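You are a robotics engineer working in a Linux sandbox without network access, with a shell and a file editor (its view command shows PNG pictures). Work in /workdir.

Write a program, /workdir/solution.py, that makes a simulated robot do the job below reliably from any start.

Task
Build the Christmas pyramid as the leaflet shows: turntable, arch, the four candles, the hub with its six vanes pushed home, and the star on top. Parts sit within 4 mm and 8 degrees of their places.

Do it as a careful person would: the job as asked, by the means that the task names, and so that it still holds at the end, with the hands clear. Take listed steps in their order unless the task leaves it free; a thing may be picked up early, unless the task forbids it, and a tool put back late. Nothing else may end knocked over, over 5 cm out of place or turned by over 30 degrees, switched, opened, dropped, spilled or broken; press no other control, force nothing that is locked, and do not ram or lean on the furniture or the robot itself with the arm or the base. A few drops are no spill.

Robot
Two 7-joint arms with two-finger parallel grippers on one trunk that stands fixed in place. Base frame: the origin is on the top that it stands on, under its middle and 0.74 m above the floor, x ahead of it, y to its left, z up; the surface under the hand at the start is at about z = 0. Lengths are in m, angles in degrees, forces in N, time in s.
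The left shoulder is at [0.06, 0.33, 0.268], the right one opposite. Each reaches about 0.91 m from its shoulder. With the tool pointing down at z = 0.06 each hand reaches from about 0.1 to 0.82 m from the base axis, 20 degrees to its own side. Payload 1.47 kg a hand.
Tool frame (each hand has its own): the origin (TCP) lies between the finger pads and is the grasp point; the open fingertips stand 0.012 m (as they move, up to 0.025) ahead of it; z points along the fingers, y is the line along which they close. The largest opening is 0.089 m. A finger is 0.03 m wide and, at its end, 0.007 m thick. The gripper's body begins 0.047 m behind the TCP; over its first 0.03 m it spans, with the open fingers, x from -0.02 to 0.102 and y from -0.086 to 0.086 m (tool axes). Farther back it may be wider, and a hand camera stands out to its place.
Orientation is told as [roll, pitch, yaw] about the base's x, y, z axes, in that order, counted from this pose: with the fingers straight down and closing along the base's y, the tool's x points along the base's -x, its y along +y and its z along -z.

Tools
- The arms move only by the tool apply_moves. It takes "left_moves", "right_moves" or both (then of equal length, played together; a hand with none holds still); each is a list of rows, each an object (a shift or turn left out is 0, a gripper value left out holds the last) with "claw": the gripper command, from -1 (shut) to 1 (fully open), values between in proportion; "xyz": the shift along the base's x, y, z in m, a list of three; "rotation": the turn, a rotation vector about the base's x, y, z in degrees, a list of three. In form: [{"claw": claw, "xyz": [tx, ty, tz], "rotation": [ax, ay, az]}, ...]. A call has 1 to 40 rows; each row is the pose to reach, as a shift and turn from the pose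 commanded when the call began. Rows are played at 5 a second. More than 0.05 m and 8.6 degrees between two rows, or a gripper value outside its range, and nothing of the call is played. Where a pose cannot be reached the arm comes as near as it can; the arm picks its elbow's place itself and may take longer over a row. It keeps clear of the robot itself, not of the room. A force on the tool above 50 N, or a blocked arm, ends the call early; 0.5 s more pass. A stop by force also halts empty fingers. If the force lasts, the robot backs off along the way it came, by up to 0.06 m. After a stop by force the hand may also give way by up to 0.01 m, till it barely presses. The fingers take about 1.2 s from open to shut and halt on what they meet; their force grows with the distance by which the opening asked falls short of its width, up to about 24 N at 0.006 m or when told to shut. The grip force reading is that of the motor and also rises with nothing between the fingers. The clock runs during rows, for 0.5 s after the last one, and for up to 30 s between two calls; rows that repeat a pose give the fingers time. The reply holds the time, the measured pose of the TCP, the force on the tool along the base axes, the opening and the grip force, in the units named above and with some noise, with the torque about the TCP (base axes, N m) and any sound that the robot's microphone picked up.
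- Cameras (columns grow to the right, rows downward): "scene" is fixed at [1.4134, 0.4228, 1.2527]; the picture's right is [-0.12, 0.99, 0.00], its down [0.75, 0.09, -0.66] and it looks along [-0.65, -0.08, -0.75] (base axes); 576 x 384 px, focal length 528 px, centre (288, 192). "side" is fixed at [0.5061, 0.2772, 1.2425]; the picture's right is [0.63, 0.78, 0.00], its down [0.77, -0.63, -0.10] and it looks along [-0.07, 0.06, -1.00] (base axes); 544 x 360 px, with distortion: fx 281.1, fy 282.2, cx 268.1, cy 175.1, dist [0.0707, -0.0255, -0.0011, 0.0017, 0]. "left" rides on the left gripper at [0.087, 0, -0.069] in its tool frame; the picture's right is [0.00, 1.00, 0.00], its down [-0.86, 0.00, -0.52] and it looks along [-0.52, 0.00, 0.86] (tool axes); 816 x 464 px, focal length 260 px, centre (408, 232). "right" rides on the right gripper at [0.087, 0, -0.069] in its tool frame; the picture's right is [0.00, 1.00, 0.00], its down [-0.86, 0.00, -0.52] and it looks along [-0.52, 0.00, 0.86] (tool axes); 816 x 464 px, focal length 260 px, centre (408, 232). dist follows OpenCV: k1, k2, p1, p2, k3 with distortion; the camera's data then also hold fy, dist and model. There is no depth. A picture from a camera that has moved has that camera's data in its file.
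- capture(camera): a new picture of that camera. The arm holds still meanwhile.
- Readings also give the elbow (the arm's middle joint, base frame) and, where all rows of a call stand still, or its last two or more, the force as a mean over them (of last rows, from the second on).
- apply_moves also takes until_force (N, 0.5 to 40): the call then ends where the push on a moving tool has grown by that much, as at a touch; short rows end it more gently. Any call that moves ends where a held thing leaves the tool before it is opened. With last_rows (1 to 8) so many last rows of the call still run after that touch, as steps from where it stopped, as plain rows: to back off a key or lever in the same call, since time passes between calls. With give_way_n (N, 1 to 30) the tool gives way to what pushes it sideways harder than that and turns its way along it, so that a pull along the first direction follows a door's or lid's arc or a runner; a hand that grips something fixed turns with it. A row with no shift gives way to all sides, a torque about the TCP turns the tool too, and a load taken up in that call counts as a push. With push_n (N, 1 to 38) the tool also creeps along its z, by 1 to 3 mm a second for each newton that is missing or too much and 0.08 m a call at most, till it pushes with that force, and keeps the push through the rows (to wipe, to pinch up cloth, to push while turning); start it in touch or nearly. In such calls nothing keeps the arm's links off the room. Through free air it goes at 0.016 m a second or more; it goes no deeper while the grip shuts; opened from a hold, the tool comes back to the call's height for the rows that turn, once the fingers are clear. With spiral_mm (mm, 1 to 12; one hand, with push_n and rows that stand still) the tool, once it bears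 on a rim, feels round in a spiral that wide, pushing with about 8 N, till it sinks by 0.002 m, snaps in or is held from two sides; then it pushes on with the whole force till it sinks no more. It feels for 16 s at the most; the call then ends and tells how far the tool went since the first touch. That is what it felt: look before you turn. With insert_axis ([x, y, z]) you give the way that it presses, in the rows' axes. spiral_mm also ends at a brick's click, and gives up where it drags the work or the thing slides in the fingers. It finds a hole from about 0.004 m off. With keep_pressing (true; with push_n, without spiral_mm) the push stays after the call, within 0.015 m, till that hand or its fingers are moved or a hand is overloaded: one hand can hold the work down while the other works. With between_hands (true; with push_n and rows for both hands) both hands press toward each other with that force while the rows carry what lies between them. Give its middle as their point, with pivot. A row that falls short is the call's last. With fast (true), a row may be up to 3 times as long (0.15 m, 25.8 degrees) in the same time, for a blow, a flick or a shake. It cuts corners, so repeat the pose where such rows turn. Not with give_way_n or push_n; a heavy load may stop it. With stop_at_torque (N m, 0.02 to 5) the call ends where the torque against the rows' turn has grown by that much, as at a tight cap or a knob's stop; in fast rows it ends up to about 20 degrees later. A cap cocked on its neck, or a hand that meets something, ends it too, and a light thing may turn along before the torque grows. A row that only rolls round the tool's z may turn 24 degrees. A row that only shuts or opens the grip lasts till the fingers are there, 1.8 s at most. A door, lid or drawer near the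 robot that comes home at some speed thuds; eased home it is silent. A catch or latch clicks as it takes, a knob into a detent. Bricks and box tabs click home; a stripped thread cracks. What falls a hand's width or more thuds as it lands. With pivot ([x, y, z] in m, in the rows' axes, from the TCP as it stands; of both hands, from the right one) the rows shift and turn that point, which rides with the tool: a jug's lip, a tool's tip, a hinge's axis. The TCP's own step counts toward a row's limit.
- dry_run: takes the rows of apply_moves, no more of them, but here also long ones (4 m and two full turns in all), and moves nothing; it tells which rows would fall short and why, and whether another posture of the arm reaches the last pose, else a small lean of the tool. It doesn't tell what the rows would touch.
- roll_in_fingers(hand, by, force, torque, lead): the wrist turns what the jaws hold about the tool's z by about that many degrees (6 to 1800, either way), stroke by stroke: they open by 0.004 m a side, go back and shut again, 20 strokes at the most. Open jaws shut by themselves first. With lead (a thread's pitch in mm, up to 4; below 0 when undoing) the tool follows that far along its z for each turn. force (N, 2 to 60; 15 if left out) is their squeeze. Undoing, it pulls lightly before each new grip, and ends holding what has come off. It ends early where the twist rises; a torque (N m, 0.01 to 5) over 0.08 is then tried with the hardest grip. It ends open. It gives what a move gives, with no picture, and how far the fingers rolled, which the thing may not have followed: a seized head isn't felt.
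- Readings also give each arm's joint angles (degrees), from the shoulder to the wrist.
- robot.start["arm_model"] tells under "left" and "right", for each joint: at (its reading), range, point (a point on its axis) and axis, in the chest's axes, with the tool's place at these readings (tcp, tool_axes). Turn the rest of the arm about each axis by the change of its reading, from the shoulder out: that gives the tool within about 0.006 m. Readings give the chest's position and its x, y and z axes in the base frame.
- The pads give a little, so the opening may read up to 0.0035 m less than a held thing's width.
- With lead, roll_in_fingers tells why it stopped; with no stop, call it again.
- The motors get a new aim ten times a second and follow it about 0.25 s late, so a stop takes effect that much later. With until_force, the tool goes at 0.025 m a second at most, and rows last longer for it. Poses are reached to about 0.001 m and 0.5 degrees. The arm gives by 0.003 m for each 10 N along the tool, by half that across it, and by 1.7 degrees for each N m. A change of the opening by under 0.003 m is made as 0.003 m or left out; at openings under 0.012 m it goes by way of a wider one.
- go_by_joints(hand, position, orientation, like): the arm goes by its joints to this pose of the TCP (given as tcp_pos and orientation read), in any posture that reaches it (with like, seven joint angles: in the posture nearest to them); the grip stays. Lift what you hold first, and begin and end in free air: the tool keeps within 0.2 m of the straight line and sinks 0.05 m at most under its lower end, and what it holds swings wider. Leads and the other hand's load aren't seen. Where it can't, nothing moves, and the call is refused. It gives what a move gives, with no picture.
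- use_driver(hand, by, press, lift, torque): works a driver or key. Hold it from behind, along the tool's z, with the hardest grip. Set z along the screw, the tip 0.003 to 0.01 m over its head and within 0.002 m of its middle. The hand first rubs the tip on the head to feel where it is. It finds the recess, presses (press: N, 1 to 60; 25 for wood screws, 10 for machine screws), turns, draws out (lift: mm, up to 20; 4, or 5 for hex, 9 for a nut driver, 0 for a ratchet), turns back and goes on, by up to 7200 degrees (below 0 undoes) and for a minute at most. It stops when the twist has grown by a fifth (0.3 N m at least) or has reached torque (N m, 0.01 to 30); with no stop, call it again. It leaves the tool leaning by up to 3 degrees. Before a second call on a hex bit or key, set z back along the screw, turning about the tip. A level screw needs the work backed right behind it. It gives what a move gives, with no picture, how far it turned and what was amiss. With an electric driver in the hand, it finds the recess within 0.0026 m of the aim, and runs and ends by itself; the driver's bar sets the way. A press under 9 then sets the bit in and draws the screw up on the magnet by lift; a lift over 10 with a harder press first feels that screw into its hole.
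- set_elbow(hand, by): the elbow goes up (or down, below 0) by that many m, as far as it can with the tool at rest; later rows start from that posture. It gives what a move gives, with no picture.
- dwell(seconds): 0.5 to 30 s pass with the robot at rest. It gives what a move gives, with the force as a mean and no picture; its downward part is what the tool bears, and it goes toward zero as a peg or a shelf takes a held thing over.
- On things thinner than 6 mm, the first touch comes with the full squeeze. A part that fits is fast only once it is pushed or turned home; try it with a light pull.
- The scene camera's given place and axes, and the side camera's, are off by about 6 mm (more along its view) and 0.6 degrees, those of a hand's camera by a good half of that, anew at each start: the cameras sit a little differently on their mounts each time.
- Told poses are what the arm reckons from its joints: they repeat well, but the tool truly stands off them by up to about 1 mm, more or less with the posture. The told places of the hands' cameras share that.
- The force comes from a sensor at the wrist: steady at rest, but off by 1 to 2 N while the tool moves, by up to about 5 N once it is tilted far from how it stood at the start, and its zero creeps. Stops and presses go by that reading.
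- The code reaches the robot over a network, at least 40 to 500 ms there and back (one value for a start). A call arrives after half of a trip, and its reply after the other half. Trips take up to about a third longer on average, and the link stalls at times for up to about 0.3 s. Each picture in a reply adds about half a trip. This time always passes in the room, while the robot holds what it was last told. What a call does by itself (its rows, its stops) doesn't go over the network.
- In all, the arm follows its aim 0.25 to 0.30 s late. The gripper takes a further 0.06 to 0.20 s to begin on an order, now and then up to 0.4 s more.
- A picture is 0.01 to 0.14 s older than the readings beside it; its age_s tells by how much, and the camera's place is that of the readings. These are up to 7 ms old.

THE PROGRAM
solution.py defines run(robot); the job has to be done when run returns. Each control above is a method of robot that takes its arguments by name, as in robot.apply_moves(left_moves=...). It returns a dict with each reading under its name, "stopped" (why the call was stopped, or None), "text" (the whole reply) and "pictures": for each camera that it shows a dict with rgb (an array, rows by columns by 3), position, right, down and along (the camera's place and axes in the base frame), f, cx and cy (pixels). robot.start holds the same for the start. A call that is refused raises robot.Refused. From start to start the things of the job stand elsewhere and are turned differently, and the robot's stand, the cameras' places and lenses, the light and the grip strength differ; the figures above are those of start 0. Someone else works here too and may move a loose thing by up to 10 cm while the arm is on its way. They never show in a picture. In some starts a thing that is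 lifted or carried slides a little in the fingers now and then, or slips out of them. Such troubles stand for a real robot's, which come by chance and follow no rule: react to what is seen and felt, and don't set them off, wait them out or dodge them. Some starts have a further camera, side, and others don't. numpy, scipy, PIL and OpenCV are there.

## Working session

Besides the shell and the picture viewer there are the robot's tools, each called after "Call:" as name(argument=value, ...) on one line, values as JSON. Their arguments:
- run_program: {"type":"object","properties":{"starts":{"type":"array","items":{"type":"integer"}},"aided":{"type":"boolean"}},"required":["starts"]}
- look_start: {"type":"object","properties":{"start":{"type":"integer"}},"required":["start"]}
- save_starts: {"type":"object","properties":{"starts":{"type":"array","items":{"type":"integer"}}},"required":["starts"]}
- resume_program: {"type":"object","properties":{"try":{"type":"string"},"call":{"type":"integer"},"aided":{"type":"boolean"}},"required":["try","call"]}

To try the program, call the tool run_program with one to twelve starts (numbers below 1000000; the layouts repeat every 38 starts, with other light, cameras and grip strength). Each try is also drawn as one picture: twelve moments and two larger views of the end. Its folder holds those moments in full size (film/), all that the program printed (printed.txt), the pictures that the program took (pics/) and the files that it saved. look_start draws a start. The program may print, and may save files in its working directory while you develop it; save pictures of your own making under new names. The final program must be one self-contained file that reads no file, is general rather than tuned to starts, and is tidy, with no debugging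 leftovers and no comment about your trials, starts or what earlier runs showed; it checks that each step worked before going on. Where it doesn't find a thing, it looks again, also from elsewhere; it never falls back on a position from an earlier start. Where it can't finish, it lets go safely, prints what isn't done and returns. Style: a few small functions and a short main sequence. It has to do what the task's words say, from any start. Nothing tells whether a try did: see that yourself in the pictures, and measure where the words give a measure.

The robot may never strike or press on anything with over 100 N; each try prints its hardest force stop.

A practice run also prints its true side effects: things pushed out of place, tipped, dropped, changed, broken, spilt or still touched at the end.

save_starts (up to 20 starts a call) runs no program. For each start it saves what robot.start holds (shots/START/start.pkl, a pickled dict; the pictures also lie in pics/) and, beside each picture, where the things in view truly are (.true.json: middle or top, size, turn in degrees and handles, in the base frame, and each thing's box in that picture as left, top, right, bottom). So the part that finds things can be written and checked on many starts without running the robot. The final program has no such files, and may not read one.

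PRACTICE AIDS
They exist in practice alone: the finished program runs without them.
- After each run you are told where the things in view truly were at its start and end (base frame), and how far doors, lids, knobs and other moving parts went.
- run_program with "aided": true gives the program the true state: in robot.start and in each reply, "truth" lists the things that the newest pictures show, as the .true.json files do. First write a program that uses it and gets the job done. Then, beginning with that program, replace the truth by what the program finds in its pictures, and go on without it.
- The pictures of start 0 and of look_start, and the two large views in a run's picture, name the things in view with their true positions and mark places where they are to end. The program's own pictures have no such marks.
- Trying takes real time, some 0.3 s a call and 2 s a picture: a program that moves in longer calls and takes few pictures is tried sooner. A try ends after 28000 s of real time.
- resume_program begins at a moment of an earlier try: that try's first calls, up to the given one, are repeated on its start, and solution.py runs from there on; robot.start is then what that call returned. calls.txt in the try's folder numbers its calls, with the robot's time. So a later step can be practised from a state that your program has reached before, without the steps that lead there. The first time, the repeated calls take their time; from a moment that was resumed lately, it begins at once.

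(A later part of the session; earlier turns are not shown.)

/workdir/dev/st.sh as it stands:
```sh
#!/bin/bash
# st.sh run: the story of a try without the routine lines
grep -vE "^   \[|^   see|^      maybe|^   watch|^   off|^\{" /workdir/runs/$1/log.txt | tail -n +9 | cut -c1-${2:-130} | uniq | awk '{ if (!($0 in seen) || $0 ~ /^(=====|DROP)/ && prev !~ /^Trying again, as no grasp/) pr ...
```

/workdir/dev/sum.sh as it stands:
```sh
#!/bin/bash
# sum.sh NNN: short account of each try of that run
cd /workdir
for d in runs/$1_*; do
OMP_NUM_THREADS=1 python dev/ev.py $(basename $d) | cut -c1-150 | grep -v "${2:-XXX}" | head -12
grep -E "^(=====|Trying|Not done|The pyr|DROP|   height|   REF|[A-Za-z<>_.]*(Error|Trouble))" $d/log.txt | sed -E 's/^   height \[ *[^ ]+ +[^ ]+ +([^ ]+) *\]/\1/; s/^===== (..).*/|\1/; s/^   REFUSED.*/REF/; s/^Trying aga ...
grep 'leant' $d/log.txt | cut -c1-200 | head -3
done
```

```bash
cd /workdir; cat src/6*.py; cat dev/tail.py
```

```text
# ---------------------------------------------------------------- handling the parts

PITCHES = range(0, 121, 10)
NUDGES = [(0, 0), (0, 0), (0.9, 0), (-0.9, 0), (0, 0.9), (0, -0.9), (1.8, 0), (-1.8, 0), (0, 1.8), (0, -1.8)]

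# pad: where the fingers hold, in the tool's frame; tool: the tool in the part's frame;
# shallow: from 0, with the middle of the pads, to 1, with their very tips.
Grasp = namedtuple("Grasp", "grip pad tool shallow")


def grasp_of(grip, yaw, pitch=0, shallow=0, corner=0):
    pad = shift(12 * shallow * corner, 0, 10 + shallow * (tip_ahead(grip.width) - 11.2))
    return Grasp(grip, pad, shift(*grip.at) @ turn(z=yaw) @ turn(y=pitch) @ DOWN @ inv(pad), shallow)


def free_grasps(cell, part, grip, pitch):
    """From each side, the deepest grasp that keeps the gripper clear of what lies round the part."""
    balls = gripper_balls(grip.opening)
    for yaw, leaning in itertools.product(grip.yaws, {pitch, -pitch}):
        for shallow, corner in [(0, 0), *itertools.product((0.4, 0.7, 0.85, 1), (0, -1, 1))]:
            grasp = grasp_of(grip, yaw, leaning, shallow, corner)
            if (cell.distance(apply(level(part.pose) @ grasp.tool, balls[:, :3]), part) > balls[:, 3] + 0.5).all():
                yield grasp
                break


def facing(frame):
    """The bearing of the frame's z axis."""
    return bearing_of(frame.pose[:, 2])


def raised(place, height):
    """The pose of a part at that place once it is drawn so far out of its socket, or off the table."""
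    return level(place.pose) @ shift(z=height) if place.holder else shift(z=height) @ level(place.pose)


def pick_run(part, grasp):
    return [raised(part, height) @ grasp.tool for height in (60, 30, 3 * grasp.shallow)]


def place_run(place, shape, tool):
    return raised(place, KINDS[shape].depth + 25) @ tool, place.pose @ tool, place.pose @ tool @ shift(z=-45)


def seatings(seats, shape):
    return [Frame(turn(z=spin), seat) for seat in seats for spin in range(0, 360, KINDS[shape].seat_turn)]


def choose(cell, part, places, hands):
    """The hand and the grasp that serve best to take the part and to bring it to one of the places, if any do."""
    options, known = [(np.inf, 0, None, None, None)], {}

    def cost(hand, grip, run, margin=0):
        key = hand, grip, (np.round(run[1], 2) + 0).tobytes()
        if key not in known:
            known[key] = hand.plan(run, margin, width=grip.opening, beside=hand.other.waiting)[0]
        return known[key]

    grips = KINDS[part.shape].grips
    for awkward, spare, pitch in sorted((p + 45 * i, i, p) for i in range(len(grips)) for p in PITCHES):
        for hand, grasp in itertools.product(hands, free_grasps(cell, part, grips[spare], pitch)):
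            attempt = part, hand, grasp.tool.tobytes()
            total = awkward + 150 * grasp.shallow + 8 * abs(grasp.pad[0, 3]) + 30 * cell.attempts[attempt] ** 2
            if (total := total + cost(hand, grasp.grip, pick_run(part, grasp))) < min(options)[0]:
                total += min(cost(hand, grasp.grip, place_run(place, part.shape, grasp.tool), 4) for place in places)
                options.append((total, len(options), attempt, hand, grasp))
        if min(options)[0] < 150:
            break
    _, _, attempt, hand, grasp = min(options)
    print('choose', NAMES[part.shape].replace(' ', ''), hand.name, round(min(options)[0]), 'pitch', round(tilt_of(grasp.tool @ DOWN)), 'grip', grips.index(grasp.grip), 'pad', grasp.pad[[0, 2], 3], len(known)) if hand else print('nothing suits')  # DEV
    cell.attempts[attempt] += 1
    return hand, grasp


def take(hand, part, grasp):
    """Shuts the fingers on the part, which from then on rides with the tool."""
    hand.jaws(0)
    if abs(hand.width - grasp.grip.width) > 2.5 + 2 * grasp.shallow:
        hand.jaws(grasp.grip.opening)
        hand.move(shift(z=40) @ hand.tool.pose)
        raise Missing(part, "did not come between the fingers")
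    hand.held, hand.opening = part, grasp.grip.opening
    hand.origin, hand.grip.local = Frame(part.local, part.parent), grasp.pad
    part.attach(hand.grip)


def let_go(hand, onto, retreat=45):
    part, hand.held, hand.anchored = hand.held, None, None
    part.attach(onto)
    hand.jaws(hand.opening)
    hand.move(hand.tool.pose @ shift(z=-retreat))


def pick(cell, hand, part, grasp):
    """Approaches the part by sight, grips it and lifts it."""
    holder, tool = part.holder, lambda height: raised(part, height) @ grasp.tool
    play, lean = ({part: (0.1, 0.1, 0.1, 2, 1, 0)}, {part: (0, 0, 0, 6, 4, 0)}) if holder else ({}, {})
    hand.other.park()
    hand.jaws(grasp.grip.opening)
    hand.go(*pick_run(part, grasp))
    cell.glance(cell.check([hand], part, freedom=play, searches=lean), cell.loose)
    hand.move(tool(25))
    cell.check([hand], part, freedom=play, searches=lean)
    hand.move(tool(-3 * grasp.shallow), step=2.5 - 1.5 * grasp.shallow, force=5 - 2 * grasp.shallow)
    if norm((tool(0) - hand.tool.pose)[:3, 3]) > 3 + 2 * grasp.shallow:
        hand.move(tool(40))
        raise Trouble(f"the hand did not get to the {NAMES[part.shape]}")
    unloaded = hand.load
    take(hand, part, grasp)
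    askew = part.local @ grasp.tool @ grasp.pad
    part.local = pose(askew[:3, 3] * (1, 0, 1), turn_of(askew) * (0, 1, 0)) @ inv(grasp.tool @ grasp.pad)
    if hand.move(raised(hand.origin, KINDS[part.shape].depth + 25), force=10) or holder and hand.load > unloaded + 1:
        raise Trouble(f"the {NAMES[part.shape]} sticks where it is")


def carry(hand, places):
    """Brings the held part to above the handiest of the places, and returns that."""
    run = lambda place: place_run(place, hand.held.shape, inv(hand.held.pose) @ hand.tool.pose)
    hand.other.park()
    best = min(places, key=lambda place: hand.plan(run(place), width=hand.opening)[0])
    hand.go(*run(best), width=hand.opening)
    return best


def insert(cell, hand, seat):
    """Lines the held part up with its seat by sight and feels it in."""
    part, kind = hand.held, KINDS[hand.held.shape]
    offset = lambda: (inv(seat.pose) @ part.pose)[:3, 3]
    hover = kind.depth + 5
    for nudge in NUDGES:
        for _ in range(3):
            cell.check([hand, hand.other], seat.holder, [part], {hand.grip: SLIP}, {hand.grip: (8, 0, 18, 0, 12, 0)})
            off = norm(offset() - (0, 0, hover))
            print('   off', offset(), turn_of(inv(seat.pose) @ part.pose), 'slip', hand.grip.local[:3, 3], turn_of(hand.grip.local))  # DEV
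            hand.move(seat.pose @ shift(*nudge, hover))
            if off < 3:
                break
        for force in (kind.push, 1.7 * kind.push):
            hand.move(seat.pose @ shift(*nudge, -force / 2), step=1, force=force)
            print('   height', offset())  # DEV
            if not 2.2 < offset()[2] < kind.depth - 0.5:
                break
        hover = min(offset()[2], kind.depth) + 5
        if offset()[2] < 4 or hand.move(seat.pose @ shift(*nudge, hover), step=3):
            return
    raise Trouble(f"the {NAMES[part.shape]} does not go in")


def release(cell, hand, seat):
    """Lets go of the part, backs away and looks whether it sits in its seat."""
    part = hand.held
    let_go(hand, seat)
    part.local = np.eye(4)
    cell.check([hand, hand.other], part, freedom={part: (0.4, 0.4, 3, 1.5, 1.5, 2)}, searches={part: (0, 0, 20, 0, 0, 0)})
    print('   seated', part.local[:3, 3], turn_of(part.local))  # DEV
    if not sits_home(part):
        raise Missing(part)


def set_down(hand, places):
    """Lowers the held part at one of the places till it meets something, and lets go."""
    place = carry(hand, places)
    hand.move(raised(place, -12), step=1.5, force=4)
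    let_go(hand, place.parent)


def put_back(hand):
    if hand.anchored:
        let_go(hand, hand.origin.parent)
    else:
        set_down(hand, [hand.origin])


def clearings(cell, part):
    """Places in the open for the part as it lies, where the left hand can lean over it from its top."""
    lying = turn(z=-facing(part)) @ pose(turn=turn_of(part.pose)) @ shift(*-part.shape.centre)
    lying[2, 3] += 8 - apply(lying, part.shape.points)[:, 2].min()
    room, options = part.shape.radius + 25, []
    for x, y in itertools.product(*(np.arange(c.min(), c.max(), 40) for c in cell.table.T)):
        around = np.vstack([ring(r, 10, x, y) for r in (room / 2, room)])
        if inset(cell.table, (x, y)) > room and cell.distance(around, part).min() > 9:
            for spot in (shift(x, y) @ turn(z=heading) for heading in range(0, 360, 45)):
                leaning = [spot @ shift(50, 0, z) @ turn(y=50) @ DOWN for z in (90, 45)]
                cost, _ = cell.left.plan(leaning, width=60, beside=cell.right.waiting)
                options.append((cost, len(options), Frame(lying, Frame(spot))))
    return [place for _, _, place in sorted(options)[:10]]


def drag(cell, part):
    """Presses shut fingers on a part that lies too close to something, and draws it away."""
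    points, options = apply(part.pose, part.shape.points), []
    room = lambda way: sum(cell.distance(np.c_[points[:, :2] + share * way, np.full(len(points), 9)], part).sum()
                           - 1e4 * (inset(cell.table, points[:, :2] + share * way).min() < 15) for share in (0.2, 1, 1.5))
    way = shift(*max(ring(30, 0)[:, :2], key=room))
    spot = lambda: shift(*apply(part.pose, FALLS[part.shape].points)[0, :2], points[:, 2].max() + 5)
    for hand, yaw, pitch in itertools.product(cell.hands, ANY, (0, 20)):
        tool = turn(z=yaw) @ turn(y=pitch) @ DOWN @ shift(z=-tip_ahead(0))
        run = shift(z=50) @ spot() @ tool, spot() @ tool, way @ spot() @ tool
        options.append((hand.plan(run, width=0, beside=hand.other.parked)[0] + pitch, len(options), hand, tool, run))
    _, _, hand, tool, run = min(options)
    hand.other.park()
    hand.jaws(0)
    hand.go(*run)
    cell.check([hand], part)
    hand.move(spot() @ tool)
    if hand.move(shift(z=-points[:, 2].max() - 8) @ spot() @ tool, step=1, force=3):
        hand.move(way @ hand.tool.pose, step=3, force=3, pressing=True)
    hand.move(shift(z=50) @ hand.tool.pose, force=10)


def lay_out(cell, part):
    """Moves a part that can't be brought to its seat from where it is."""
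    places = clearings(cell, part)
    free_hub(cell)
    hand, grasp = choose(cell, part, places, cell.hands) if places else (None, None)
    if hand:
        pick(cell, hand, part, grasp)
        set_down(hand, places)
    elif part in cell.loose:
        drag(cell, part)
    raise Missing(part, "could not be taken from where it was")


def install(cell, part, seats, hands):
    """Brings the part into one of the seats."""
    print('=====', NAMES[part.shape])  # DEV
    cell.attempts[part] += 1
    places = seatings(cell.open_to(part, seats), part.shape)
    if not (hand := cell.carrier(part)):
        hand, grasp = choose(cell, part, places, hands)
        pick(cell, hand, part, grasp) if hand else lay_out(cell, part)
    place = carry(hand, places)
    seat = place.parent
    seat.local = seat.local @ place.local
    if not hand.other.anchored:
        cell.watch(hand, seat.pose @ inv(part.pose) @ hand.tool.pose)
    insert(cell, hand, seat)
    release(cell, hand, seat)


# ---------------------------------------------------------------- the vanes

# How far the hand on the hub is turned from the slot, to leave room for a vane that is gripped so.
Stance = namedtuple("Stance", "aside grip pitches")
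FOR_RACKED, FOR_FALLEN = Stance(150, KINDS[VANE].grips[0], (0, 20, -20)), Stance(210, KINDS[VANE].grips[1], (65, -65))
HUB_GRASP = grasp_of(KINDS[HUB].grips[0], 0)


def hub_hold(hub, yaw):
    """The tool pose that holds the hub by its top edge."""
    return shift(*hub.pose[:3, 3]) @ turn(z=yaw) @ shift(z=43) @ DOWN


def choose_bearing(cell, slot, stance):
    """The side from which the left hand gets at the slot best while the right one holds the hub."""
    hub, (aside, grip, pitches) = slot.holder, stance
    kept, costs = hub.local, {}
    for bearing in range(-15, 91, 5):
        hub.local = hub.local @ turn(z=bearing - facing(slot))
        holds = [hub_hold(hub, bearing + aside - stroke) for stroke in (0, 30, 60)]
        holding, posture = cell.right.plan(holds, width=HUB_GRASP.grip.opening, beside=cell.left.parked)
        costs[bearing] = holding + min(
            cell.left.plan(place_run(slot, VANE, grasp_of(grip, yaw, pitch).tool), width=grip.opening, beside=posture)[0]
            + 4 * abs(pitch) for yaw in grip.yaws for pitch in pitches)
    hub.local = kept
    print({b: round(min(c, 9999)) for b, c in costs.items() if b % 15 == 0})  # DEV
    return min(costs, key=costs.get)


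def turn_hub(cell, slot, bearing, stance):
    """The right hand takes a new hold of the hub and turns it by up to one slot toward the bearing."""
    hand, hub = cell.right, slot.holder
    lead = 60 * max(0, (lag(slot, bearing) - 10) // 60)
    hold = lambda: hub_hold(hub, facing(slot) + lead + stance.aside)
    if hand.anchored:
        let_go(hand, hand.origin.parent, retreat=22)
        hand.move(shift(z=22) @ hold())
    else:
        hand.jaws(HUB_GRASP.grip.opening)
        hand.go(shift(z=30) @ hold(), hold(), hub_hold(hub, bearing + stance.aside))
    cell.check([hand], hub, freedom={hub: (2, 2, 1, 1.5, 1.5, 3)}, searches={hub: (4, 4, 0, 0, 0, 30)})
    hand.move(shift(z=12) @ hold())
    hand.move(hold(), step=1.5, force=4)
    take(hand, hub, HUB_GRASP)
    hand.anchored = stance
    hand.move(level(hub.pose) @ turn(z=bearing - facing(slot) - lead))


def lag(slot, bearing):
    """How far the hub has yet to turn for the slot to face the bearing."""
    return (bearing + 10 - facing(slot)) % 360 - 10


def offer_slot(cell, slots, stance):
    """The right hand turns one of the slots to the left hand, and keeps hold of the hub."""
    cell.left.park()
    if cell.right.anchored is stance:
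        bearing = yaw_of(cell.right.tool.pose @ DOWN) - stance.aside
    else:
        free_hub(cell)
        bearing = choose_bearing(cell, slots[0], stance)
    slot = min(slots, key=lambda slot: lag(slot, bearing))
    for _ in SLOTS:
        turn_hub(cell, slot, bearing, stance)
        if lag(slot, bearing) < 10:
            return slot
    raise Trouble("the hub does not turn")


def free_hub(cell):
    if cell.right.anchored:
        put_back(cell.right)


def fit_vane(cell, vane):
    """The left hand pushes the vane into the hub while the right one holds that."""
    fallen = vane in cell.loose or cell.left.held is vane and cell.left.opening == FOR_FALLEN.grip.opening
    slot = offer_slot(cell, cell.open_to(vane, cell.seats[VANE]), FOR_FALLEN if fallen else FOR_RACKED)
    install(cell, vane, [slot], [cell.left])


# ---------------------------------------------------------------- the job

MISHAPS = 16  # so many are made good before the robot gives up


def build(cell):
    """Takes those steps of the leaflet that are still to be taken, and looks the pyramid over."""
    for shape, seats in cell.seats.items():
        while parts := cell.to_do(shape):
            part = min(parts, key=lambda part: (not cell.carrier(part), cell.attempts[part] // 2))
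            if shape is VANE:
                fit_vane(cell, part)
            else:
                install(cell, part, seats, cell.hands)
        free_hub(cell)
    cell.glance(list(itertools.islice(cell.views_around(cell.base), 3)), cell.riders(cell.base))


def recover(cell):
    """Finds what has been lost. If nothing has, what a hand could not get on with is put back."""
    lost = any(map(is_lost, cell.things))
    for hand in cell.hands:
        if hand.anchored or hand.held and not lost:
            put_back(hand)
    for thing in filter(is_lost, cell.things):
        cell.glance(cell.search(thing), cell.loose)


def persevere(cell):
    for _ in range(MISHAPS):
        try:
            recover(cell)
            return build(cell)
        except Trouble as trouble:
            print(f"Trying again, as {trouble}.")
            if isinstance(trouble, Missing):
                cell.lose(trouble.thing)
    raise Hopeless("too many things went wrong")


def give_up(cell, reason):
    """Sets down what the hands hold, where it came from or else right below, and tells what is left."""
    for hand in cell.hands:
        with contextlib.suppress(Trouble):
            if hand.held:
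                put_back(hand)
        with contextlib.suppress(Trouble):
            if hand.held:
                hand.move(shift(z=-hand.tool.pose[2, 3]) @ hand.held.pose, step=8, force=3)
                let_go(hand, Frame())
    left = ", ".join(NAMES[part.shape] for shape in SEATS for part in cell.to_do(shape))
    print(f"Not done, as {reason}. Not in place: {left or 'nothing that was seen'}.")


def run(robot):
    cell = Cell(robot)
    try:
        cell.survey()
        persevere(cell)
        print("The pyramid is built.")
    except (Hopeless, robot.Refused) as reason:
        give_up(cell, reason)
    for hand in cell.hands:
        with contextlib.suppress(Trouble):
            hand.park()


# ======== development tail: records every call; can replay the first calls of an earlier try
import re, pickle, time, sys, contextlib, traceback, os
class Recorder:
    def __init__(s, robot, replay=None, upto=0):
        s.robot, s.Refused, s.log, s.t0 = robot, getattr(robot, 'Refused', Exception), [], time.time()
        s.file = open('calls.pkl', 'wb') if robot is not None else None
        s.old = []
        if replay:
            with open(replay, 'rb') as f:
                try:
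                    while True: s.old.append(pickle.load(f))
                except EOFError: pass
        s.start = s.old.pop(0) if replay else robot.start
        s.upto, s.n, s.truth = upto, 0, s.start.get('truth', [])
        s.save(s.start)
    def save(s, x):
        if s.file: pickle.dump(x, s.file); s.file.flush()
    def __getattr__(s, name):
        def call(**kw):
            t = time.time()
            if s.n < s.upto:
                was, okw, rep = s.old.pop(0)
                if was != name: raise SystemExit(f'replay differs at {s.n}: {was} / {name}')
            elif s.robot is None: raise SystemExit('end of replay')
            else:
                try: rep = getattr(s.robot, name)(**kw)
                except s.Refused as e: rep = str(e)
            s.save((name, kw, rep))
            if isinstance(rep, str):
                print('   REFUSED', name, rep); raise s.Refused(rep)
            s.n += 1; s.truth = rep.get('truth', s.truth)
            h = kw.get('hand') or kw.get('camera') or ('left' if 'left_moves' in kw else 'right')
            head = f'   [{s.n} {time.time() - s.t0:.0f}s/{time.time() - t:.1f}] {name[:7]} {h}'
            if name == 'capture': print(head)
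            else:
                extra = [l for l in rep['text'].split('\n') if not l.startswith(('left_', 'right_', 'time_s', 'chest', 'left joints', 'right joints'))]
                print(head, f"t={rep['time_s']}", (np.array(rep[h + '_tcp_pos']) * 1000).round(1), rep[h + '_orientation'], 'F', rep[h + '_force'], 'w', round(rep[h + '_width'] * 1000, 1),
                      np.round(rep[h + '_joint angles']).astype(int) if name[0] == 'g' else '', re.sub('(hardest press|force stops|stops so far)[^|]*', '', ' | '.join(extra))[:160])
            return rep
        return call
def report(cell, views, things):
    out = []
    for t in things:
        near = [np.array(x['centre']) * 1000 for x in cell.robot.truth if x['name'].endswith(NAMES[t.shape])]
        c = apply(t.pose, [t.shape.centre])[0]
        e = min((c - n for n in near), key=norm).round(1) if near else ''
        out.append(f"{NAMES[t.shape]} {support(views, [t], cell.things):.2f} {t.pose[:3, 3].round(1)} y{yaw_of(t.pose):.1f} t{tilt_of(t.pose):.1f} e{e}")
    print('   see', ' | '.join(out))
    if os.environ.get('DRAW', '1') == '1':
        ims = []
        for v in views:
            im = cv2.resize(np.asarray(v.picture['rgb']), None, fx=2, fy=2, interpolation=cv2.INTER_CUBIC)
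            for _, t, p, n in outlines([v], things, cell.things):
                for q in (v.project(apply(t.pose, p)) + .5) * 2 - .5:
                    cv2.circle(im, (int(q[0] * 16), int(q[1] * 16)), 8, (0, 255, 255), -1, cv2.LINE_AA, 4)
            ims.append(im)
        cv2.imwrite(f'fit_{cell.robot.n:03d}.jpg', np.vstack(ims)[..., ::-1], [cv2.IMWRITE_JPEG_QUALITY, 85])
DROP = {}
ONLY = ()
plain_carry, dropped = carry, []
def carry(hand, places):
    cell = hand.cell; part = hand.held; name = NAMES[part.shape]
    if sum(p.shape is part.shape for p in dropped) < DROP.get(name, 0) and part not in dropped:
        dropped.append(part)
        rng = np.random.default_rng(int(abs(cell.robot.start['pictures']['left']['rgb'].sum())) + len(dropped))
        def travel(goal):
            del hand.travel
            stops = [hand.posture, *hand.route(goal, [])]
            ends = np.cumsum([np.abs(b - a).max() for a, b in zip(stops, stops[1:])]); at = max(0, rng.uniform(-.25, .35)) * ends[-1]
            i = np.searchsorted(ends, at); share = (ends[i] - at) / np.abs(stops[i + 1] - stops[i]).max()
            for p in [*stops[1:i + 1], share * stops[i] + (1 - share) * stops[i + 1]] if at else (): hand.travel(p)
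            print('DROP', name, part.pose[:3, 3])
            cell.robot.apply_moves(**{hand.name + '_moves': [{'claw': 2 * (hand.width + 14) / OPEN - 1}]}); hand.command('apply_moves', **{hand.name + '_moves': [{'claw': -1}]})
            hand.travel(goal)
        hand.travel = travel
    return plain_carry(hand, places)
if DROP: MISHAPS = 30
plain_to_do = Cell.to_do
Cell.to_do = lambda cell, shape: [p for p in plain_to_do(cell, shape) if not ONLY or NAMES[shape] in ONLY and cell.attempts[p] < 7]
np.set_printoptions(precision=2, suppress=True, linewidth=200)
REPLAY = (None, 0)
plain_run = run
def run(robot):
    global DROP, ONLY
    if DROP == 'mixed':
        start = Recorder(None, *REPLAY).start if REPLAY[0] else robot.start
        if int(start['left_joint angles'][0] * 10) % 2: DROP, ONLY = {'vane': 4}, tuple(NAMES.values())
        else: DROP, ONLY = dict(turntable=1, arch=1, candle=2, hub=1, star=1), ('turntable', 'arch', 'candle', 'hub', 'star')
    with open('log.txt', 'w', buffering=1) as f, contextlib.redirect_stdout(f):
        try: plain_run(Recorder(robot, *REPLAY))
        except Exception: traceback.print_exc(file=f)
```

```bash
cd /workdir; dev/sum.sh 036 2>&1 | cut -c1-900
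```

```text
== 036_start1000
  [125] left candle in hand [-0.6  0.7 27.3] -> [ 0.3 -1.3 28.9] tilt 1 go_by_joints tcp [399.9 318.8 123.9]
  [208] left EMPTY at [506.4 556.1 251.4] apply_moves t 408.5
  [269] left EMPTY at [604.2 542.9 301.3] apply_moves t 539.9
  [333] left EMPTY at [707.1 368.4 128.4] apply_moves t 708.0
  [397] left EMPTY at [695.  480.6 624.6] apply_moves t 848.5
  [427] left EMPTY at [681.8 560.   27.2] apply_moves t 935.4
  [522] left EMPTY at [580.6 617.5 529.5] apply_moves t 1128.5
  [669] leaflet moved [369. 653. 133.] -> [359. 655. 133.] yaw 64.0
  [711] left EMPTY at [582.8 846.4  28.8] apply_moves t 1636.8
  [754] leaflet moved [359. 655. 133.] -> [347. 660. 133.] yaw 67.0
  vane radii None
|tu 0.2 |ar 0.6 |ca -0.1 |ca -0.1 |ca 0.0 |ca -0.4 |hu -0.2 |va DROP vane [476.0 546.5 180.2 ] !vane slipped out of the fingers. |va 0.6 |va DROP vane [599.7 545.4 223.8] !vane slipped out of the fingers. |va !vane could not be taken from where it was. |va DROP vane [706.9 367.6  51.2 ] !vane slipped out of the fingers. |va 0.3 |va DROP vane [755.   494.8 575.9] !vane slipped out of the fingers. |va !vane did not come between the fingers. |va 0.8 |va 0.6 |va REF REF REF !vane slipped out of the fingers. |va !vane did not come between the fingers. |va !vane could not be taken from where it was. |va 0.1 |va !vane did not come between the fingers. |va !vane did not come between the fingers. |va !vane did not come between the fingers. |st 0.0 The pyramid is built. 

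== 036_start1001
  [210] left EMPTY at [618.2 285.2 169.9] apply_moves t 469.1
  [275] left EMPTY at [647.2 334.1 198.6] apply_moves t 651.5
  [340] left EMPTY at [669.4 478.3 235.1] apply_moves t 838.3
  [404] left EMPTY at [563.6 314.9 128.2] apply_moves t 1018.4
  vane radii [56.3 56.1 55.9 56.3 56.7 56.9]
|tu -0.4 |ar 0.4 |ca 12.1 0.0 |ca 0.1 |ca -0.0 |ca -0.7 |hu -0.5 |va DROP vane [616.8 284.5   92.1] !vane slipped out of the fingers. |va !vane could not be taken from where it was. |va DROP vane [646.1 332.7 120.6 ] !vane slipped out of the fingers. |va !vane could not be taken from where it was. |va DROP vane [690.7 483.9 161.0] !vane slipped out of the fingers. |va !vane could not be taken from where it was. |va DROP vane [562.6 312.7  51.8] !vane slipped out of the fingers. |va REF REF 1.4 |va 1.1 |va 0.9 |va REF REF REF REF 0.6 |va 0.1 |va 1.2 |st 0.4 The pyramid is built. 

== 036_start1002
  [215] left EMPTY at [677.9 295.4 128.8] apply_moves t 414.1
  [279] left EMPTY at [729.7 352.9 169.7] apply_moves t 541.8
  vane radii None
|tu -0.6 |ar 0.9 |ca -0.0 |ca 12.5 0.6 |ca 0.1 |ca -0.4 |hu -0.5 |va DROP vane [678.4 295.6  51.4] !vane slipped out of the fingers. |va 0.4 |va DROP vane [731.7 350.6  90.6] !vane slipped out of the fingers. Not done, as the vane is not to be seen. Not in place: vane, vane, vane, vane, vane, star. 

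== 036_start1003
  [33] left EMPTY at [ 72.1 130.7 238.5] go_by_joints t 88.2
  [60] left turntable in hand [-1.3  0.1 77.2] -> [-3.7 -0.1 78.6] tilt 9 go_by_joints tcp [-32.9 153.  307.8]
  [87] arch moved [174. 103.  94.] -> [158. 109.  98.] yaw 53.0
  [88] right EMPTY at [173.3 103.6 252.6] apply_moves t 221.0
  [88] arch moved [158. 109.  98.] -> [162. 113.  93.] yaw 53.0
  vane radii None
|tu DROP turntable [102.6 138.8  42.1] !turntable slipped out of the fingers. |tu -0.2 |ar DROP arch [173.4 103.3  84.0] !arch slipped out of the fingers. Not done, as the arch is not to be seen. Not in place: arch, candle, candle, candle, candle, hub, star. 

== 036_start1004
  [206] left EMPTY at [529.  423.3 155.8] apply_moves t 410.8
  [266] left EMPTY at [585.3 316.7 129. ] apply_moves t 543.6
  [326] left EMPTY at [556.6 268.6 129.1] apply_moves t 672.8
  [397] left EMPTY at [688.9 450.4 287.6] apply_moves t 844.2
  vane radii [56.  56.6 56.3 56.8 55.9 55.8]
|tu 0.6 |ar 0.4 |ca 0.1 |ca 0.7 |ca 0.3 |ca 0.2 |hu -0.3 |va DROP vane [516.   409.0  80.2] !vane slipped out of the fingers. |va 0.4 |va DROP vane [584.1 314.9  51.8] !vane slipped out of the fingers. |va 1.4 |va DROP vane [554.3 264.2  51.4] !vane slipped out of the fingers. |va 0.8 |va DROP vane [703.6 439.6 211.3] !vane slipped out of the fingers. |va !vane could not be taken from where it was. |va 1.5 |va 1.1 |va REF REF REF 0.7 |st 0.4 The pyramid is built. 

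== 036_start1005
  [30] turntable moved [ 206. -132.   98.] -> [266. -97.  97.] yaw -53.0
  [31] left EMPTY at [258.4 -83.4 247.5] apply_moves t 78.5
  [31] turntable moved [266. -97.  97.] -> [ 276. -122.   90.] yaw -51.0
  [80] arch moved [153. 147.  94.] -> [-147. -284.   60.] yaw 45.0
  [81] left EMPTY at [173.6  30.1 407.8] apply_moves t 193.9
  [81] arch moved [-147. -284.   60.] -> [-142. -280. -657.] yaw 46.0
  vane radii None
|tu DROP turntable [261.6  -82.1  73.0] !turntable slipped out of the fingers. |tu !left hand can't get there. |tu !left hand can't get there. |tu 0.5 |ar DROP arch [173.1  30.4 240.5] !arch slipped out of the fingers. Not done, as the arch is not to be seen. Not in place: arch, candle, candle, candle, candle, hub, star. 

== 036_start1006
  [32] turntable moved [156. 214.  98.] -> [306. 134.  27.] yaw 40.0
  [33] left EMPTY at [137.8 238.2 457.7] apply_moves t 85.7
  [33] turntable moved [306. 134.  27.] -> [317. 147.  26.] yaw 44.0
  [56] turntable moved [316. 147.  26.] -> [317. 147.  67.] yaw 44.0
  [80] left EMPTY at [172.4  68.7 252.5] apply_moves t 200.8
  [129] left EMPTY at [528.6 313.6 265.7] apply_moves t 303.2
  vane radii None
|tu DROP turntable [172.7 228.5 287.2] !turntable slipped out of the fingers. |tu 13.9 -0.1 |ar DROP arch [172.2   68.7  85.3] !arch slipped out of the fingers. |ar -0.0 |ca DROP candle [529.5 313.3 200.7] !candle slipped out of the fingers. Not done, as the candle is not to be seen. Not in place: candle, candle, candle, candle, hub, star. 

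== 036_start1008
  [32] left EMPTY at [128.6 180.1 220.3] apply_moves t 83.5
  [89] left EMPTY at [203.2  88.1 252.1] apply_moves t 221.0
  [138] left EMPTY at [465.4 450.6 306.7] apply_moves t 321.5
  vane radii None
|tu DROP turntable [128.3 181.1  41.4] !turntable slipped out of the fingers. |tu -0.8 |ar DROP arch [203.1  88.3  84.9] !arch slipped out of the fingers. |ar -0.5 |ca DROP candle [465.3 450.8 241.4] !candle slipped out of the fingers. Not done, as the candle is not to be seen. Not in place: candle, candle, candle, candle, hub, star. 

   [44 242s/2.5] go_by_j left t=102.8 [150.7 234.9 337.6] [-0.7, 0.9, -110.7] F [0.1, -0.2, 0.0] w 88.3 [102 -76 -17 142 -18 114 160] the left upper arm leant on something, up to 25 N | | stopped (lef
== 036_start1009
  [30] right EMPTY at [222.  110.9 232.2] apply_moves t 75.2
  [81] arch moved [155. 175.  94.] -> [285. 206.  95.] yaw -170.0
  [82] left EMPTY at [160.4 174.5 520.4] apply_moves t 195.8
  [82] arch moved [285. 206.  95.] -> [274. 203.  79.] yaw -167.0
  vane radii None
|tu DROP turntable [222.1 109.9  53.1] !turntable slipped out of the fingers. |tu -0.0 |ar DROP arch [163.3  173.5 353.3] !arch slipped out of the fingers. Not done, as the arch is not to be seen. Not in place: arch, candle, candle, candle, candle, hub, star. 

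== 036_start1010
  [32] turntable moved [105. 160.  98.] -> [ 96. 102.  98.] yaw 36.0
  [33] left EMPTY at [ 93.8 100.9 389.8] apply_moves t 87.2
  [85] arch moved [156.  63.  94.] -> [  99. -201.   83.] yaw -134.0
  [86] left EMPTY at [287.9  43.6 323.8] apply_moves t 221.7
  [86] arch moved [  99. -201.   83.] -> [  39. -151.    7.] yaw -98.0
  [103] arch moved [  40. -151.    7.] -> [  40. -150.   80.] yaw -99.0
  [104] arch moved [  40. -150.   80.] -> [312.  50. 372.] yaw -43.0
  [129] left EMPTY at [449.  388.6 119.2] apply_moves t 316.3
  [157] left EMPTY at [484.5 416.8 114.9] apply_moves t 391.6
  [312] hub moved [416.  14.  19.] -> [442.  89.  19.] yaw 54.0
  [313] left EMPTY at [441.5  89.4 172.6] apply_moves t 740.1
|tu DROP turntable [ 97.7 100.1 216.1] !turntable slipped out of the fingers. |tu -0.2 |ar DROP arch [279.4   6.8 159.6] !arch slipped out of the fingers. |ar -0.8 |ca DROP candle [448.3 387.0  54.4] !candle slipped out of the fingers. |ca !hand did not get to the candle. |ca DROP candle [483.6 415.3  49.2] !candle slipped out of the fingers. |ca -0.7 |ca -0.3 |ca 11.6 -0.4 |ca !candle could not be taken from where it was. |ca 11.8 0.2 |hu DROP hub [440.9  90.1  145.9] !hub slipped out of the fingers. |hu -0.7 |st DROP star [ 273.2 -168.7   36.8] !star slipped out of the fingers. |st -0.2 The pyramid is built. 
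```

```bash
cd /workdir; for s in 1003 1006 1008; do echo "######## $s"; dev/st.sh 036_start$s 170 | tail -32; done; ls runs/036_start1003 | head -50 | tr '\n' ' '
```

```text
######## 1003
===== turntable
choose turntable left 65 pitch 0 grip 0 pad [ 0. 10.] 36
DROP turntable [102.65 138.89  42.11]
Trying again, as the turntable slipped out of the fingers.
find turntable [ 99.98 137.4    0.01] 69.0 223 4
===== turntable
   height [-0.13  0.   -0.27]
   seated [0.16 0.   0.17] [-0.06  0.    0.82]
===== arch
choose arch right 64 pitch 0 grip 0 pad [ 0. 10.] 8
DROP arch [173.42 103.37  84.01]
Trying again, as the arch slipped out of the fingers.
find arch [  173.42   103.27 -9999.  ] 0.0 0 4
find arch [  173.42   103.27 -9999.  ] 0.0 0 8
find arch [  173.42   103.27 -9999.  ] 0.0 0 12
find arch [  173.42   103.27 -9999.  ] 0.0 0 16
find arch [  173.42   103.27 -9999.  ] 0.0 0 20
find arch [  173.42   103.27 -9999.  ] 0.0 0 21
Not done, as the arch is not to be seen. Not in place: arch, candle, candle, candle, candle, hub, star.
######## 1006
===== turntable
choose turntable left 82 pitch 10 grip 0 pad [ 0. 10.] 76
DROP turntable [172.72 228.51 287.26]
Trying again, as the turntable slipped out of the fingers.
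find turntable [246.84 210.12  50.92] 44.2 241 4
===== turntable
choose turntable left 291 pitch 80 grip 1 pad [ 0.   19.57] 442
   height [ 0.   -0.7  13.91]
   height [ 0.17 -0.21 -0.17]
   seated [ 0.14  0.19 -0.48] [ 0.   -0.03  0.5 ]
===== arch
choose arch left 55 pitch 0 grip 0 pad [ 0. 10.] 8
DROP arch [172.2   68.76  85.35]
Trying again, as the arch slipped out of the fingers.
find arch [171.8   68.73  12.7 ] 32.2 158 4
===== arch
choose arch right 55 pitch 0 grip 0 pad [ 0. 10.] 8
   height [ 0.2  -0.37 -0.08]
   seated [-0.25 -0.15 -0.03] [ 0.05 -0.01 -0.25]
===== candle
choose candle left 56 pitch 0 grip 0 pad [ 0. 10.] 72
DROP candle [529.55 313.31 200.78]
Trying again, as the candle slipped out of the fingers.
find candle [  529.52   313.31 -9999.  ] 0.0 0 4
find candle [  529.52   313.31 -9999.  ] 0.0 0 8
find candle [  529.52   313.31 -9999.  ] 0.0 0 12
find candle [  529.52   313.31 -9999.  ] 0.0 0 16
find candle [  529.52   313.31 -9999.  ] 0.0 0 18
Not done, as the candle is not to be seen. Not in place: candle, candle, candle, candle, hub, star.
######## 1008
===== turntable
choose turntable left 94 pitch 0 grip 0 pad [ 0. 10.] 48
DROP turntable [128.34 181.17  41.47]
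Trying again, as the turntable slipped out of the fingers.
find turntable [129.23 180.55  -0.  ] 49.1 184 4
===== turntable
choose turntable left 95 pitch 0 grip 0 pad [ 0. 10.] 36
   height [-0.34 -0.01 -0.84]
   seated [-0.28  0.28 -0.2 ] [-0.06 -0.12  0.41]
===== arch
choose arch left 56 pitch 0 grip 0 pad [ 0. 10.] 8
DROP arch [203.11  88.32  84.99]
Trying again, as the arch slipped out of the fingers.
find arch [203.74  88.46  12.77] -135.8 133 4
===== arch
choose arch left 58 pitch 0 grip 0 pad [ 0. 10.] 8
   height [-0.32 -0.47 -0.57]
   seated [ 0.07  0.01 -0.17] [-0.19 -0.06 -0.32]
===== candle
choose candle left 56 pitch 0 grip 0 pad [ 0. 10.] 72
DROP candle [465.37 450.84 241.43]
Trying again, as the candle slipped out of the fingers.
find candle [  465.47   450.74 -9999.  ] 0.0 0 4
find candle [  465.47   450.74 -9999.  ] 0.0 0 8
find candle [  465.47   450.74 -9999.  ] 0.0 0 12
find candle [  465.47   450.74 -9999.  ] 0.0 0 16
find candle [  465.47   450.74 -9999.  ] 0.0 0 18
Not done, as the candle is not to be seen. Not in place: candle, candle, candle, candle, hub, star.
calls.pkl calls.txt film film.png fit_025.jpg fit_027.jpg fit_049.jpg fit_054.jpg fit_056.jpg fit_067.jpg fit_070.jpg fit_076.jpg fit_081.jpg fit_083.jpg fit_105.jpg fit_119.jpg fit_128.jpg fit_137.jpg fit_147.jpg fit_149.jpg log.txt pics printed.txt solution.py 
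```

```bash
cd /workdir; cat dev/cases.py; cat dev/finds.py; cat dev/fits.py; ls cases | tr '\n' ' '
```

```text
# cases.py run...: replays a try with its own program and stores each search (scene, views, truth) as a test case
import sys,os,pickle,io,contextlib,importlib.util,numpy as np
os.environ['DRAW']='0'
sys.path.insert(0,'/workdir/dev'); from rec import load
class Loose:
    class Refused(Exception): pass
    def __init__(s,run): s.start,c=load(run); s.old=[x for x in c if not isinstance(x[2],str)]; s.last=s.start; s.truth=s.start['truth']; s.n=0
    def __getattr__(s,name):
        def call(**kw):
            while name!='go_by_joints' and s.old[0][0]=='go_by_joints': s.old.pop(0)
            if s.old[0][0]!=name:
                if name=='go_by_joints': return {**s.last,'stopped':None}
                raise SystemExit(f'differs {name} {s.old[0][0]} {len(s.old)}')
            rep=s.old.pop(0)[2]; s.truth=rep.get('truth',s.truth); s.n+=1
            if name!='capture': s.last=rep
            return rep
        return call
for run in sys.argv[1:]:
    os.makedirs('/tmp/replay',exist_ok=True); os.chdir('/tmp/replay')
    spec=importlib.util.spec_from_file_location('old',f'/workdir/runs/{run}/solution.py'); m=importlib.util.module_from_spec(spec); spec.loader.exec_module(m)
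    find0=m.Cell.find; count={}; search0=m.Cell.search; N=[0]
    def search(self,thing,*a,**k): N[0]+=1; return search0(self,thing,*a,**k)
    def find(self,thing,views,upright):
        if not upright or thing.shape is m.STAR and len(views)>9:
            name=m.NAMES[thing.shape]; seen={}
            for rep in truths[-len(views):]:
                for t in rep:
                    if t['name'].endswith(name): seen[tuple(np.round(t['centre'],2))]=t
            known=[m.apply(t.pose,[t.shape.centre])[0] for t in self.things if t.shape is thing.shape and not m.is_lost(t)]
            true=[t for t in seen.values() if all(np.linalg.norm(np.array(t['centre'])*1000-k)>8 for k in known)]
            pickle.dump(dict(things=[(t.pose,self.things.index(t.holder) if t.holder else None) for t in self.things],lost=self.things.index(thing),table=self.table,upright=upright,true=true[-1:] ,
              views=[(v.picture,v.camera.pose,[(p.pose,p.shape.solids) for p in v.robot_parts]) for v in views]),open(f'/workdir/cases/{run}_{N[0]:02d}_{name.replace(" ","")}.pkl','wb'))
        return find0(self,thing,views,upright)
    m.Cell.find,m.Cell.search=find,search; truths=[]; look0=m.Hand.look
    def look(self): v=look0(self); truths.append(self.cell.robot.truth); return v
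    m.Hand.look=look
    try:
        with contextlib.redirect_stdout(open('/tmp/replay/log%s.txt'%run,'w')): m.plain_run(Loose(run))
    except (SystemExit,IndexError) as e: print(run,'stopped',e)
# finds.py [-v] [-n views] case...: runs the present finder on stored cases
import sys,pickle,io,contextlib,time,os; sys.path.insert(0,'/workdir/tmp')
import lib; from lib import *
np.set_printoptions(precision=1, suppress=True, linewidth=200)
lib.report=lambda *a:0
class R: start=pickle.load(open('/workdir/shots/0/start.pkl','rb'))
def load_case(path):
    c=pickle.load(open(path,'rb')); cell=Cell(R); cell.table=c['table']
    for t,(T,h) in list(zip(cell.things,c['things']))[1:]:
        if h is None: t.parent=Frame(shift(*T[:2,3],T[2,3] if T[2,3]<-999 else 0)); t.local=inv(t.parent.pose)@T
    for t,(T,h) in list(zip(cell.things,c['things']))[1:]:
        if h is not None:
            S=[s for s in cell.homes.get(t.shape,[])+cell.seats[t.shape] if s.holder is cell.things[h]]
            t.parent=min(S,key=lambda s:norm((s.pose-T)[:3,3])); t.local=inv(t.parent.pose)@T
    views=[]
    for pic,cam,parts in c['views']:
        v=View(pic,CAMERA,c.get("gains",{}).get(len(views),1),[Frame(T,shape=Shape(s)) for T,s in parts]); v.camera.local=cam; v.mount=inv(v.tool)@cam; views.append(v)
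    return cell,cell.things[c['lost']],views,c
if __name__=='__main__':
  args=[a for a in sys.argv[1:] if a!='-v']
  for path in args:
    cell,thing,views,c=load_case(path); true=np.array(c['true'][0]['centre'])*1000 if c['true'] else np.zeros(3); res=[]
    for n in [*range(9 if c['upright'] else 4,len(views),4),len(views)]:
        t=time.time()
        with contextlib.redirect_stdout(sys.stdout if '-v' in sys.argv else (out:=io.StringIO())): ok=cell.find(thing,views[:n],c['upright'])
        res.append(f"{n}:{time.time()-t:.0f}s")
        if ok: res.append(f"err {apply(thing.pose,[thing.shape.centre])[0]-true} tilt {tilt_of(thing.pose):.0f} support {support(views[:n],[thing],cell.things):.2f}"); break
    print(os.path.basename(path)[:-4],true,c['true'] and c['true'][0]['tilt'],*res,'' if ok else 'NOT FOUND',flush=True)
# fits.py run scale x0,y0,x1,y1 cols n...: crops (in camera pixels) of the saved overlays
import sys,cv2,numpy as np
run,sc,b,cols=sys.argv[1],float(sys.argv[2]),[2*int(x) for x in sys.argv[3].split(',')],int(sys.argv[4]); ims=[]
for n in sys.argv[5:]:
    full=cv2.imread(f'/workdir/runs/{run}/fit_{int(n):03d}.jpg')
    for k in range(0,len(full),928):
        im=cv2.resize(full[k:k+928][b[1]:b[3],b[0]:b[2]],None,fx=sc/2,fy=sc/2,interpolation=cv2.INTER_AREA if sc<2 else cv2.INTER_CUBIC); cv2.putText(im,n,(4,14),0,.5,(0,255,255),1); ims.append(im)
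while len(ims)%cols: ims.append(ims[0]*0)
cv2.imwrite('/workdir/tmp/a.png',np.vstack([np.hstack(ims[i:i+cols]) for i in range(0,len(ims),cols)]))
029_start233_09_vane.pkl 029_start233_10_vane.pkl 029_start233_11_vane.pkl 029_start233_12_vane.pkl 029_start234_09_vane.pkl 029_start235_09_vane.pkl 029_start235_10_vane.pkl 029_start235_11_vane.pkl 029_start235_12_vane.pkl 030_start236_08_star.pkl 030_start236_09_turntable.pkl 030_start237_09_turntable.pkl 030_start238_09_turntable.pkl 030_start239_09_turntable.pkl 030_start239_10_arch.pkl 030_start239_11_candle.pkl 
```

```bash
cd /workdir; export OMP_NUM_THREADS=1; python dev/fits.py 036_start1003 0.9 200,60,620,400 4 105 119 2>&1 | tail -1; python - <<'E'
import cv2
im=cv2.imread('/workdir/runs/036_start1003/fit_105.jpg'); print(im.shape)
E
```

```text
(3712, 1632, 3)
```

View /workdir/tmp/a.png

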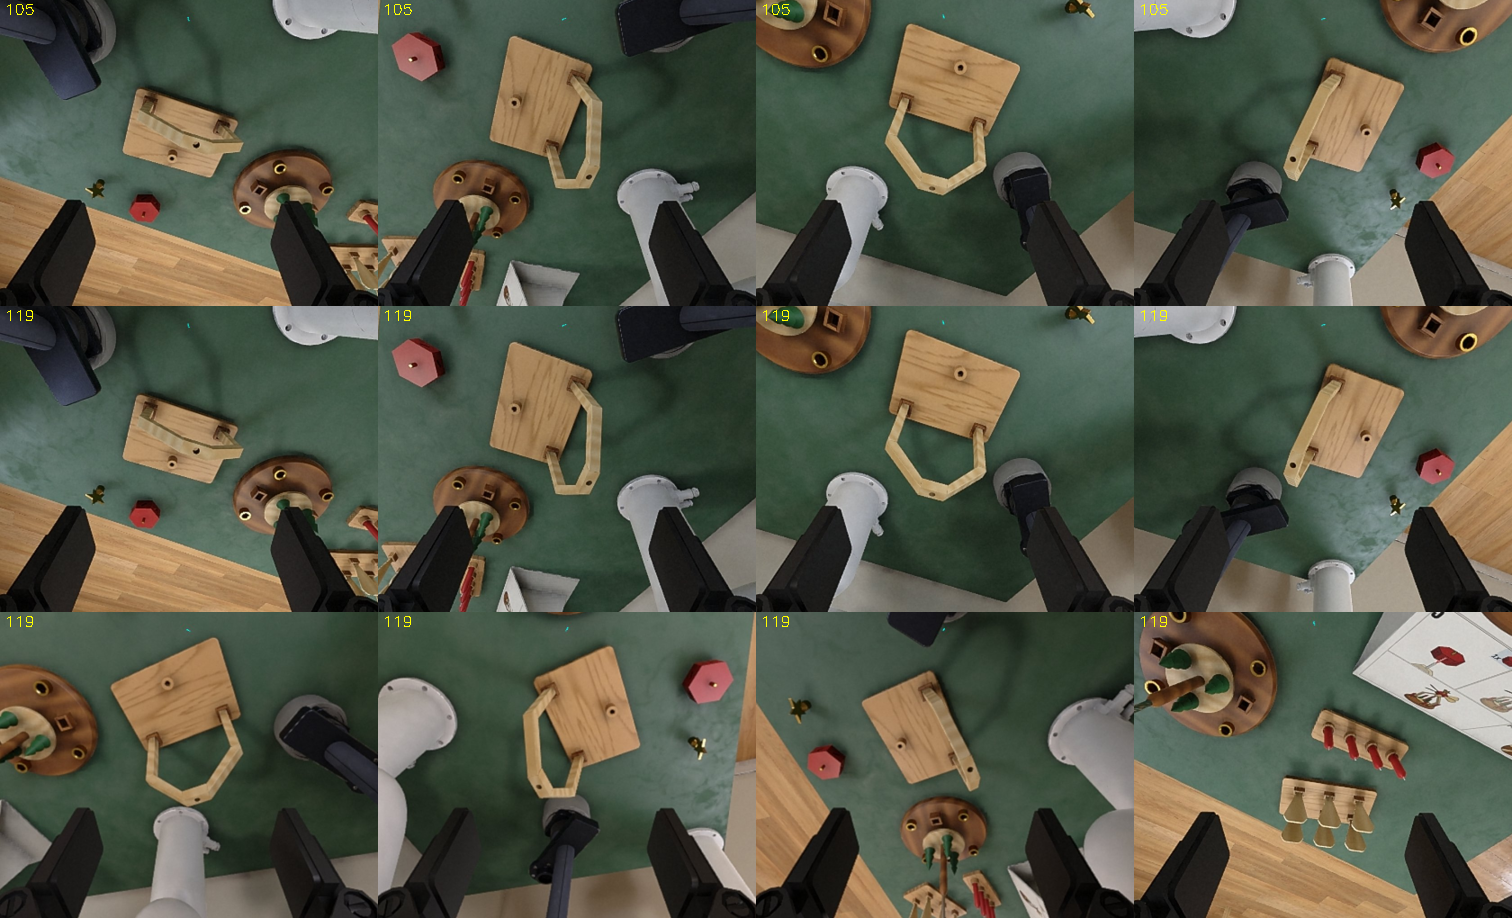

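```bash
cd /workdir; export OMP_NUM_THREADS=1; ls runs/036_start1002/fit* runs/036_start1009/fit* | tail -40 | tr '\n' ' '; cat > tmp/two.py <<'E'
import cv2,numpy as np,glob,sys
rows=[]
for run,k in [a.split(':') for a in sys.argv[1:]]:
    f=f'/workdir/runs/{run}/fit_{int(k):03d}.jpg'
    full=cv2.imread(f)
    rows.append(np.hstack([cv2.resize(full[k:k+928][120:800,400:1240],None,fx=.45,fy=.45,interpolation=cv2.INTER_AREA) for k in range(0,4*928,928)]))
cv2.imwrite('/workdir/tmp/a.png',np.vstack(rows))
E
grep -A3 -n "^find" runs/036_start1002/log.txt | grep -B1 -A2 "9999" | head -8 | cut -c1-100; grep -B2 "^find.*9999" runs/036_start1009/log.txt | head -4 | cut -c1-100;  grep -B2 "^find.*9999" runs/036_start1002/log.txt | head -4 | cut -c1-100
```

```text
runs/036_start1002/fit_162.jpg runs/036_start1002/fit_165.jpg runs/036_start1002/fit_171.jpg runs/036_start1002/fit_177.jpg runs/036_start1002/fit_179.jpg runs/036_start1002/fit_187.jpg runs/036_start1002/fit_190.jpg runs/036_start1002/fit_196.jpg runs/036_start1002/fit_200.jpg runs/036_start1002/fit_208.jpg runs/036_start1002/fit_210.jpg runs/036_start1002/fit_229.jpg runs/036_start1002/fit_232.jpg runs/036_start1002/fit_240.jpg runs/036_start1002/fit_242.jpg runs/036_start1002/fit_250.jpg runs/036_start1002/fit_253.jpg runs/036_start1002/fit_259.jpg runs/036_start1002/fit_265.jpg runs/036_start1002/fit_271.jpg runs/036_start1002/fit_273.jpg runs/036_start1002/fit_292.jpg runs/036_start1002/fit_302.jpg runs/036_start1002/fit_311.jpg runs/036_start1002/fit_320.jpg runs/036_start1009/fit_023.jpg runs/036_start1009/fit_025.jpg runs/036_start1009/fit_046.jpg runs/036_start1009/fit_049.jpg runs/036_start1009/fit_051.jpg runs/036_start1009/fit_059.jpg runs/036_start1009/fit_062.jpg runs/036_start1009/fit_068.jpg runs/036_start1009/fit_073.jpg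 runs/036_start1009/fit_075.jpg runs/036_start1009/fit_096.jpg runs/036_start1009/fit_109.jpg runs/036_start1009/fit_118.jpg runs/036_start1009/fit_127.jpg runs/036_start1009/fit_137.jpg 340-   [230 868s/13.3] go_by_j left t=453.9 [317.3 510.7 390.6] [0.2, -0.2, -66.1] F [-0.6, 0.2, -0.
341-{-15: 9999, 0: 9999, 15: 285, 30: 195, 45: 127, 60: 108, 75: 121, 90: 9999}
--
433:find vane [  732.38   350.87 -9999.  ] 0.0 0 4
434-   see vane 0.00 [  732.4   350.9 -9999. ] y0.0 t0.0 e[    18.4    -22.1 -10010. ]
435-   [293 1131s/11.7] go_by_j left t=582.3 [330.5 250.2 320.3] [-0.1, -0.1, -169.8] F [-0.7, 0.4, 
436-   [294 1133s/1.6] capture left
--
   [95 447s/1.8] go_by_j left t=218.2 [175.2 231.9 319.5] [0.0, 0.3, -101.6] F [0.2, 0.2, 0.1] w 88.
   [96 450s/2.4] capture left
find arch [  163.21   173.59 -9999.  ] 0.0 0 4
--
      maybe [595.85 451.77  16.9 ] 86 365 0.19
      maybe [732.73 414.02  16.88] 95 270 0.18
find vane [  732.38   350.87 -9999.  ] 0.0 0 4
--
```

```bash
cd /workdir; export OMP_NUM_THREADS=1; python tmp/two.py 036_start1002:292 036_start1009:96; (python dev/cases.py 036_start1000 036_start1001 036_start1002 036_start1003 036_start1004 > tmp/c1.txt 2>&1 &) ; (python dev/cases.py 036_start1006 036_start1008 036_start1009 036_start1010 036_start1005 > tmp/c2.txt 2>&1 &); sleep 1
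```

```text
(no output)
```

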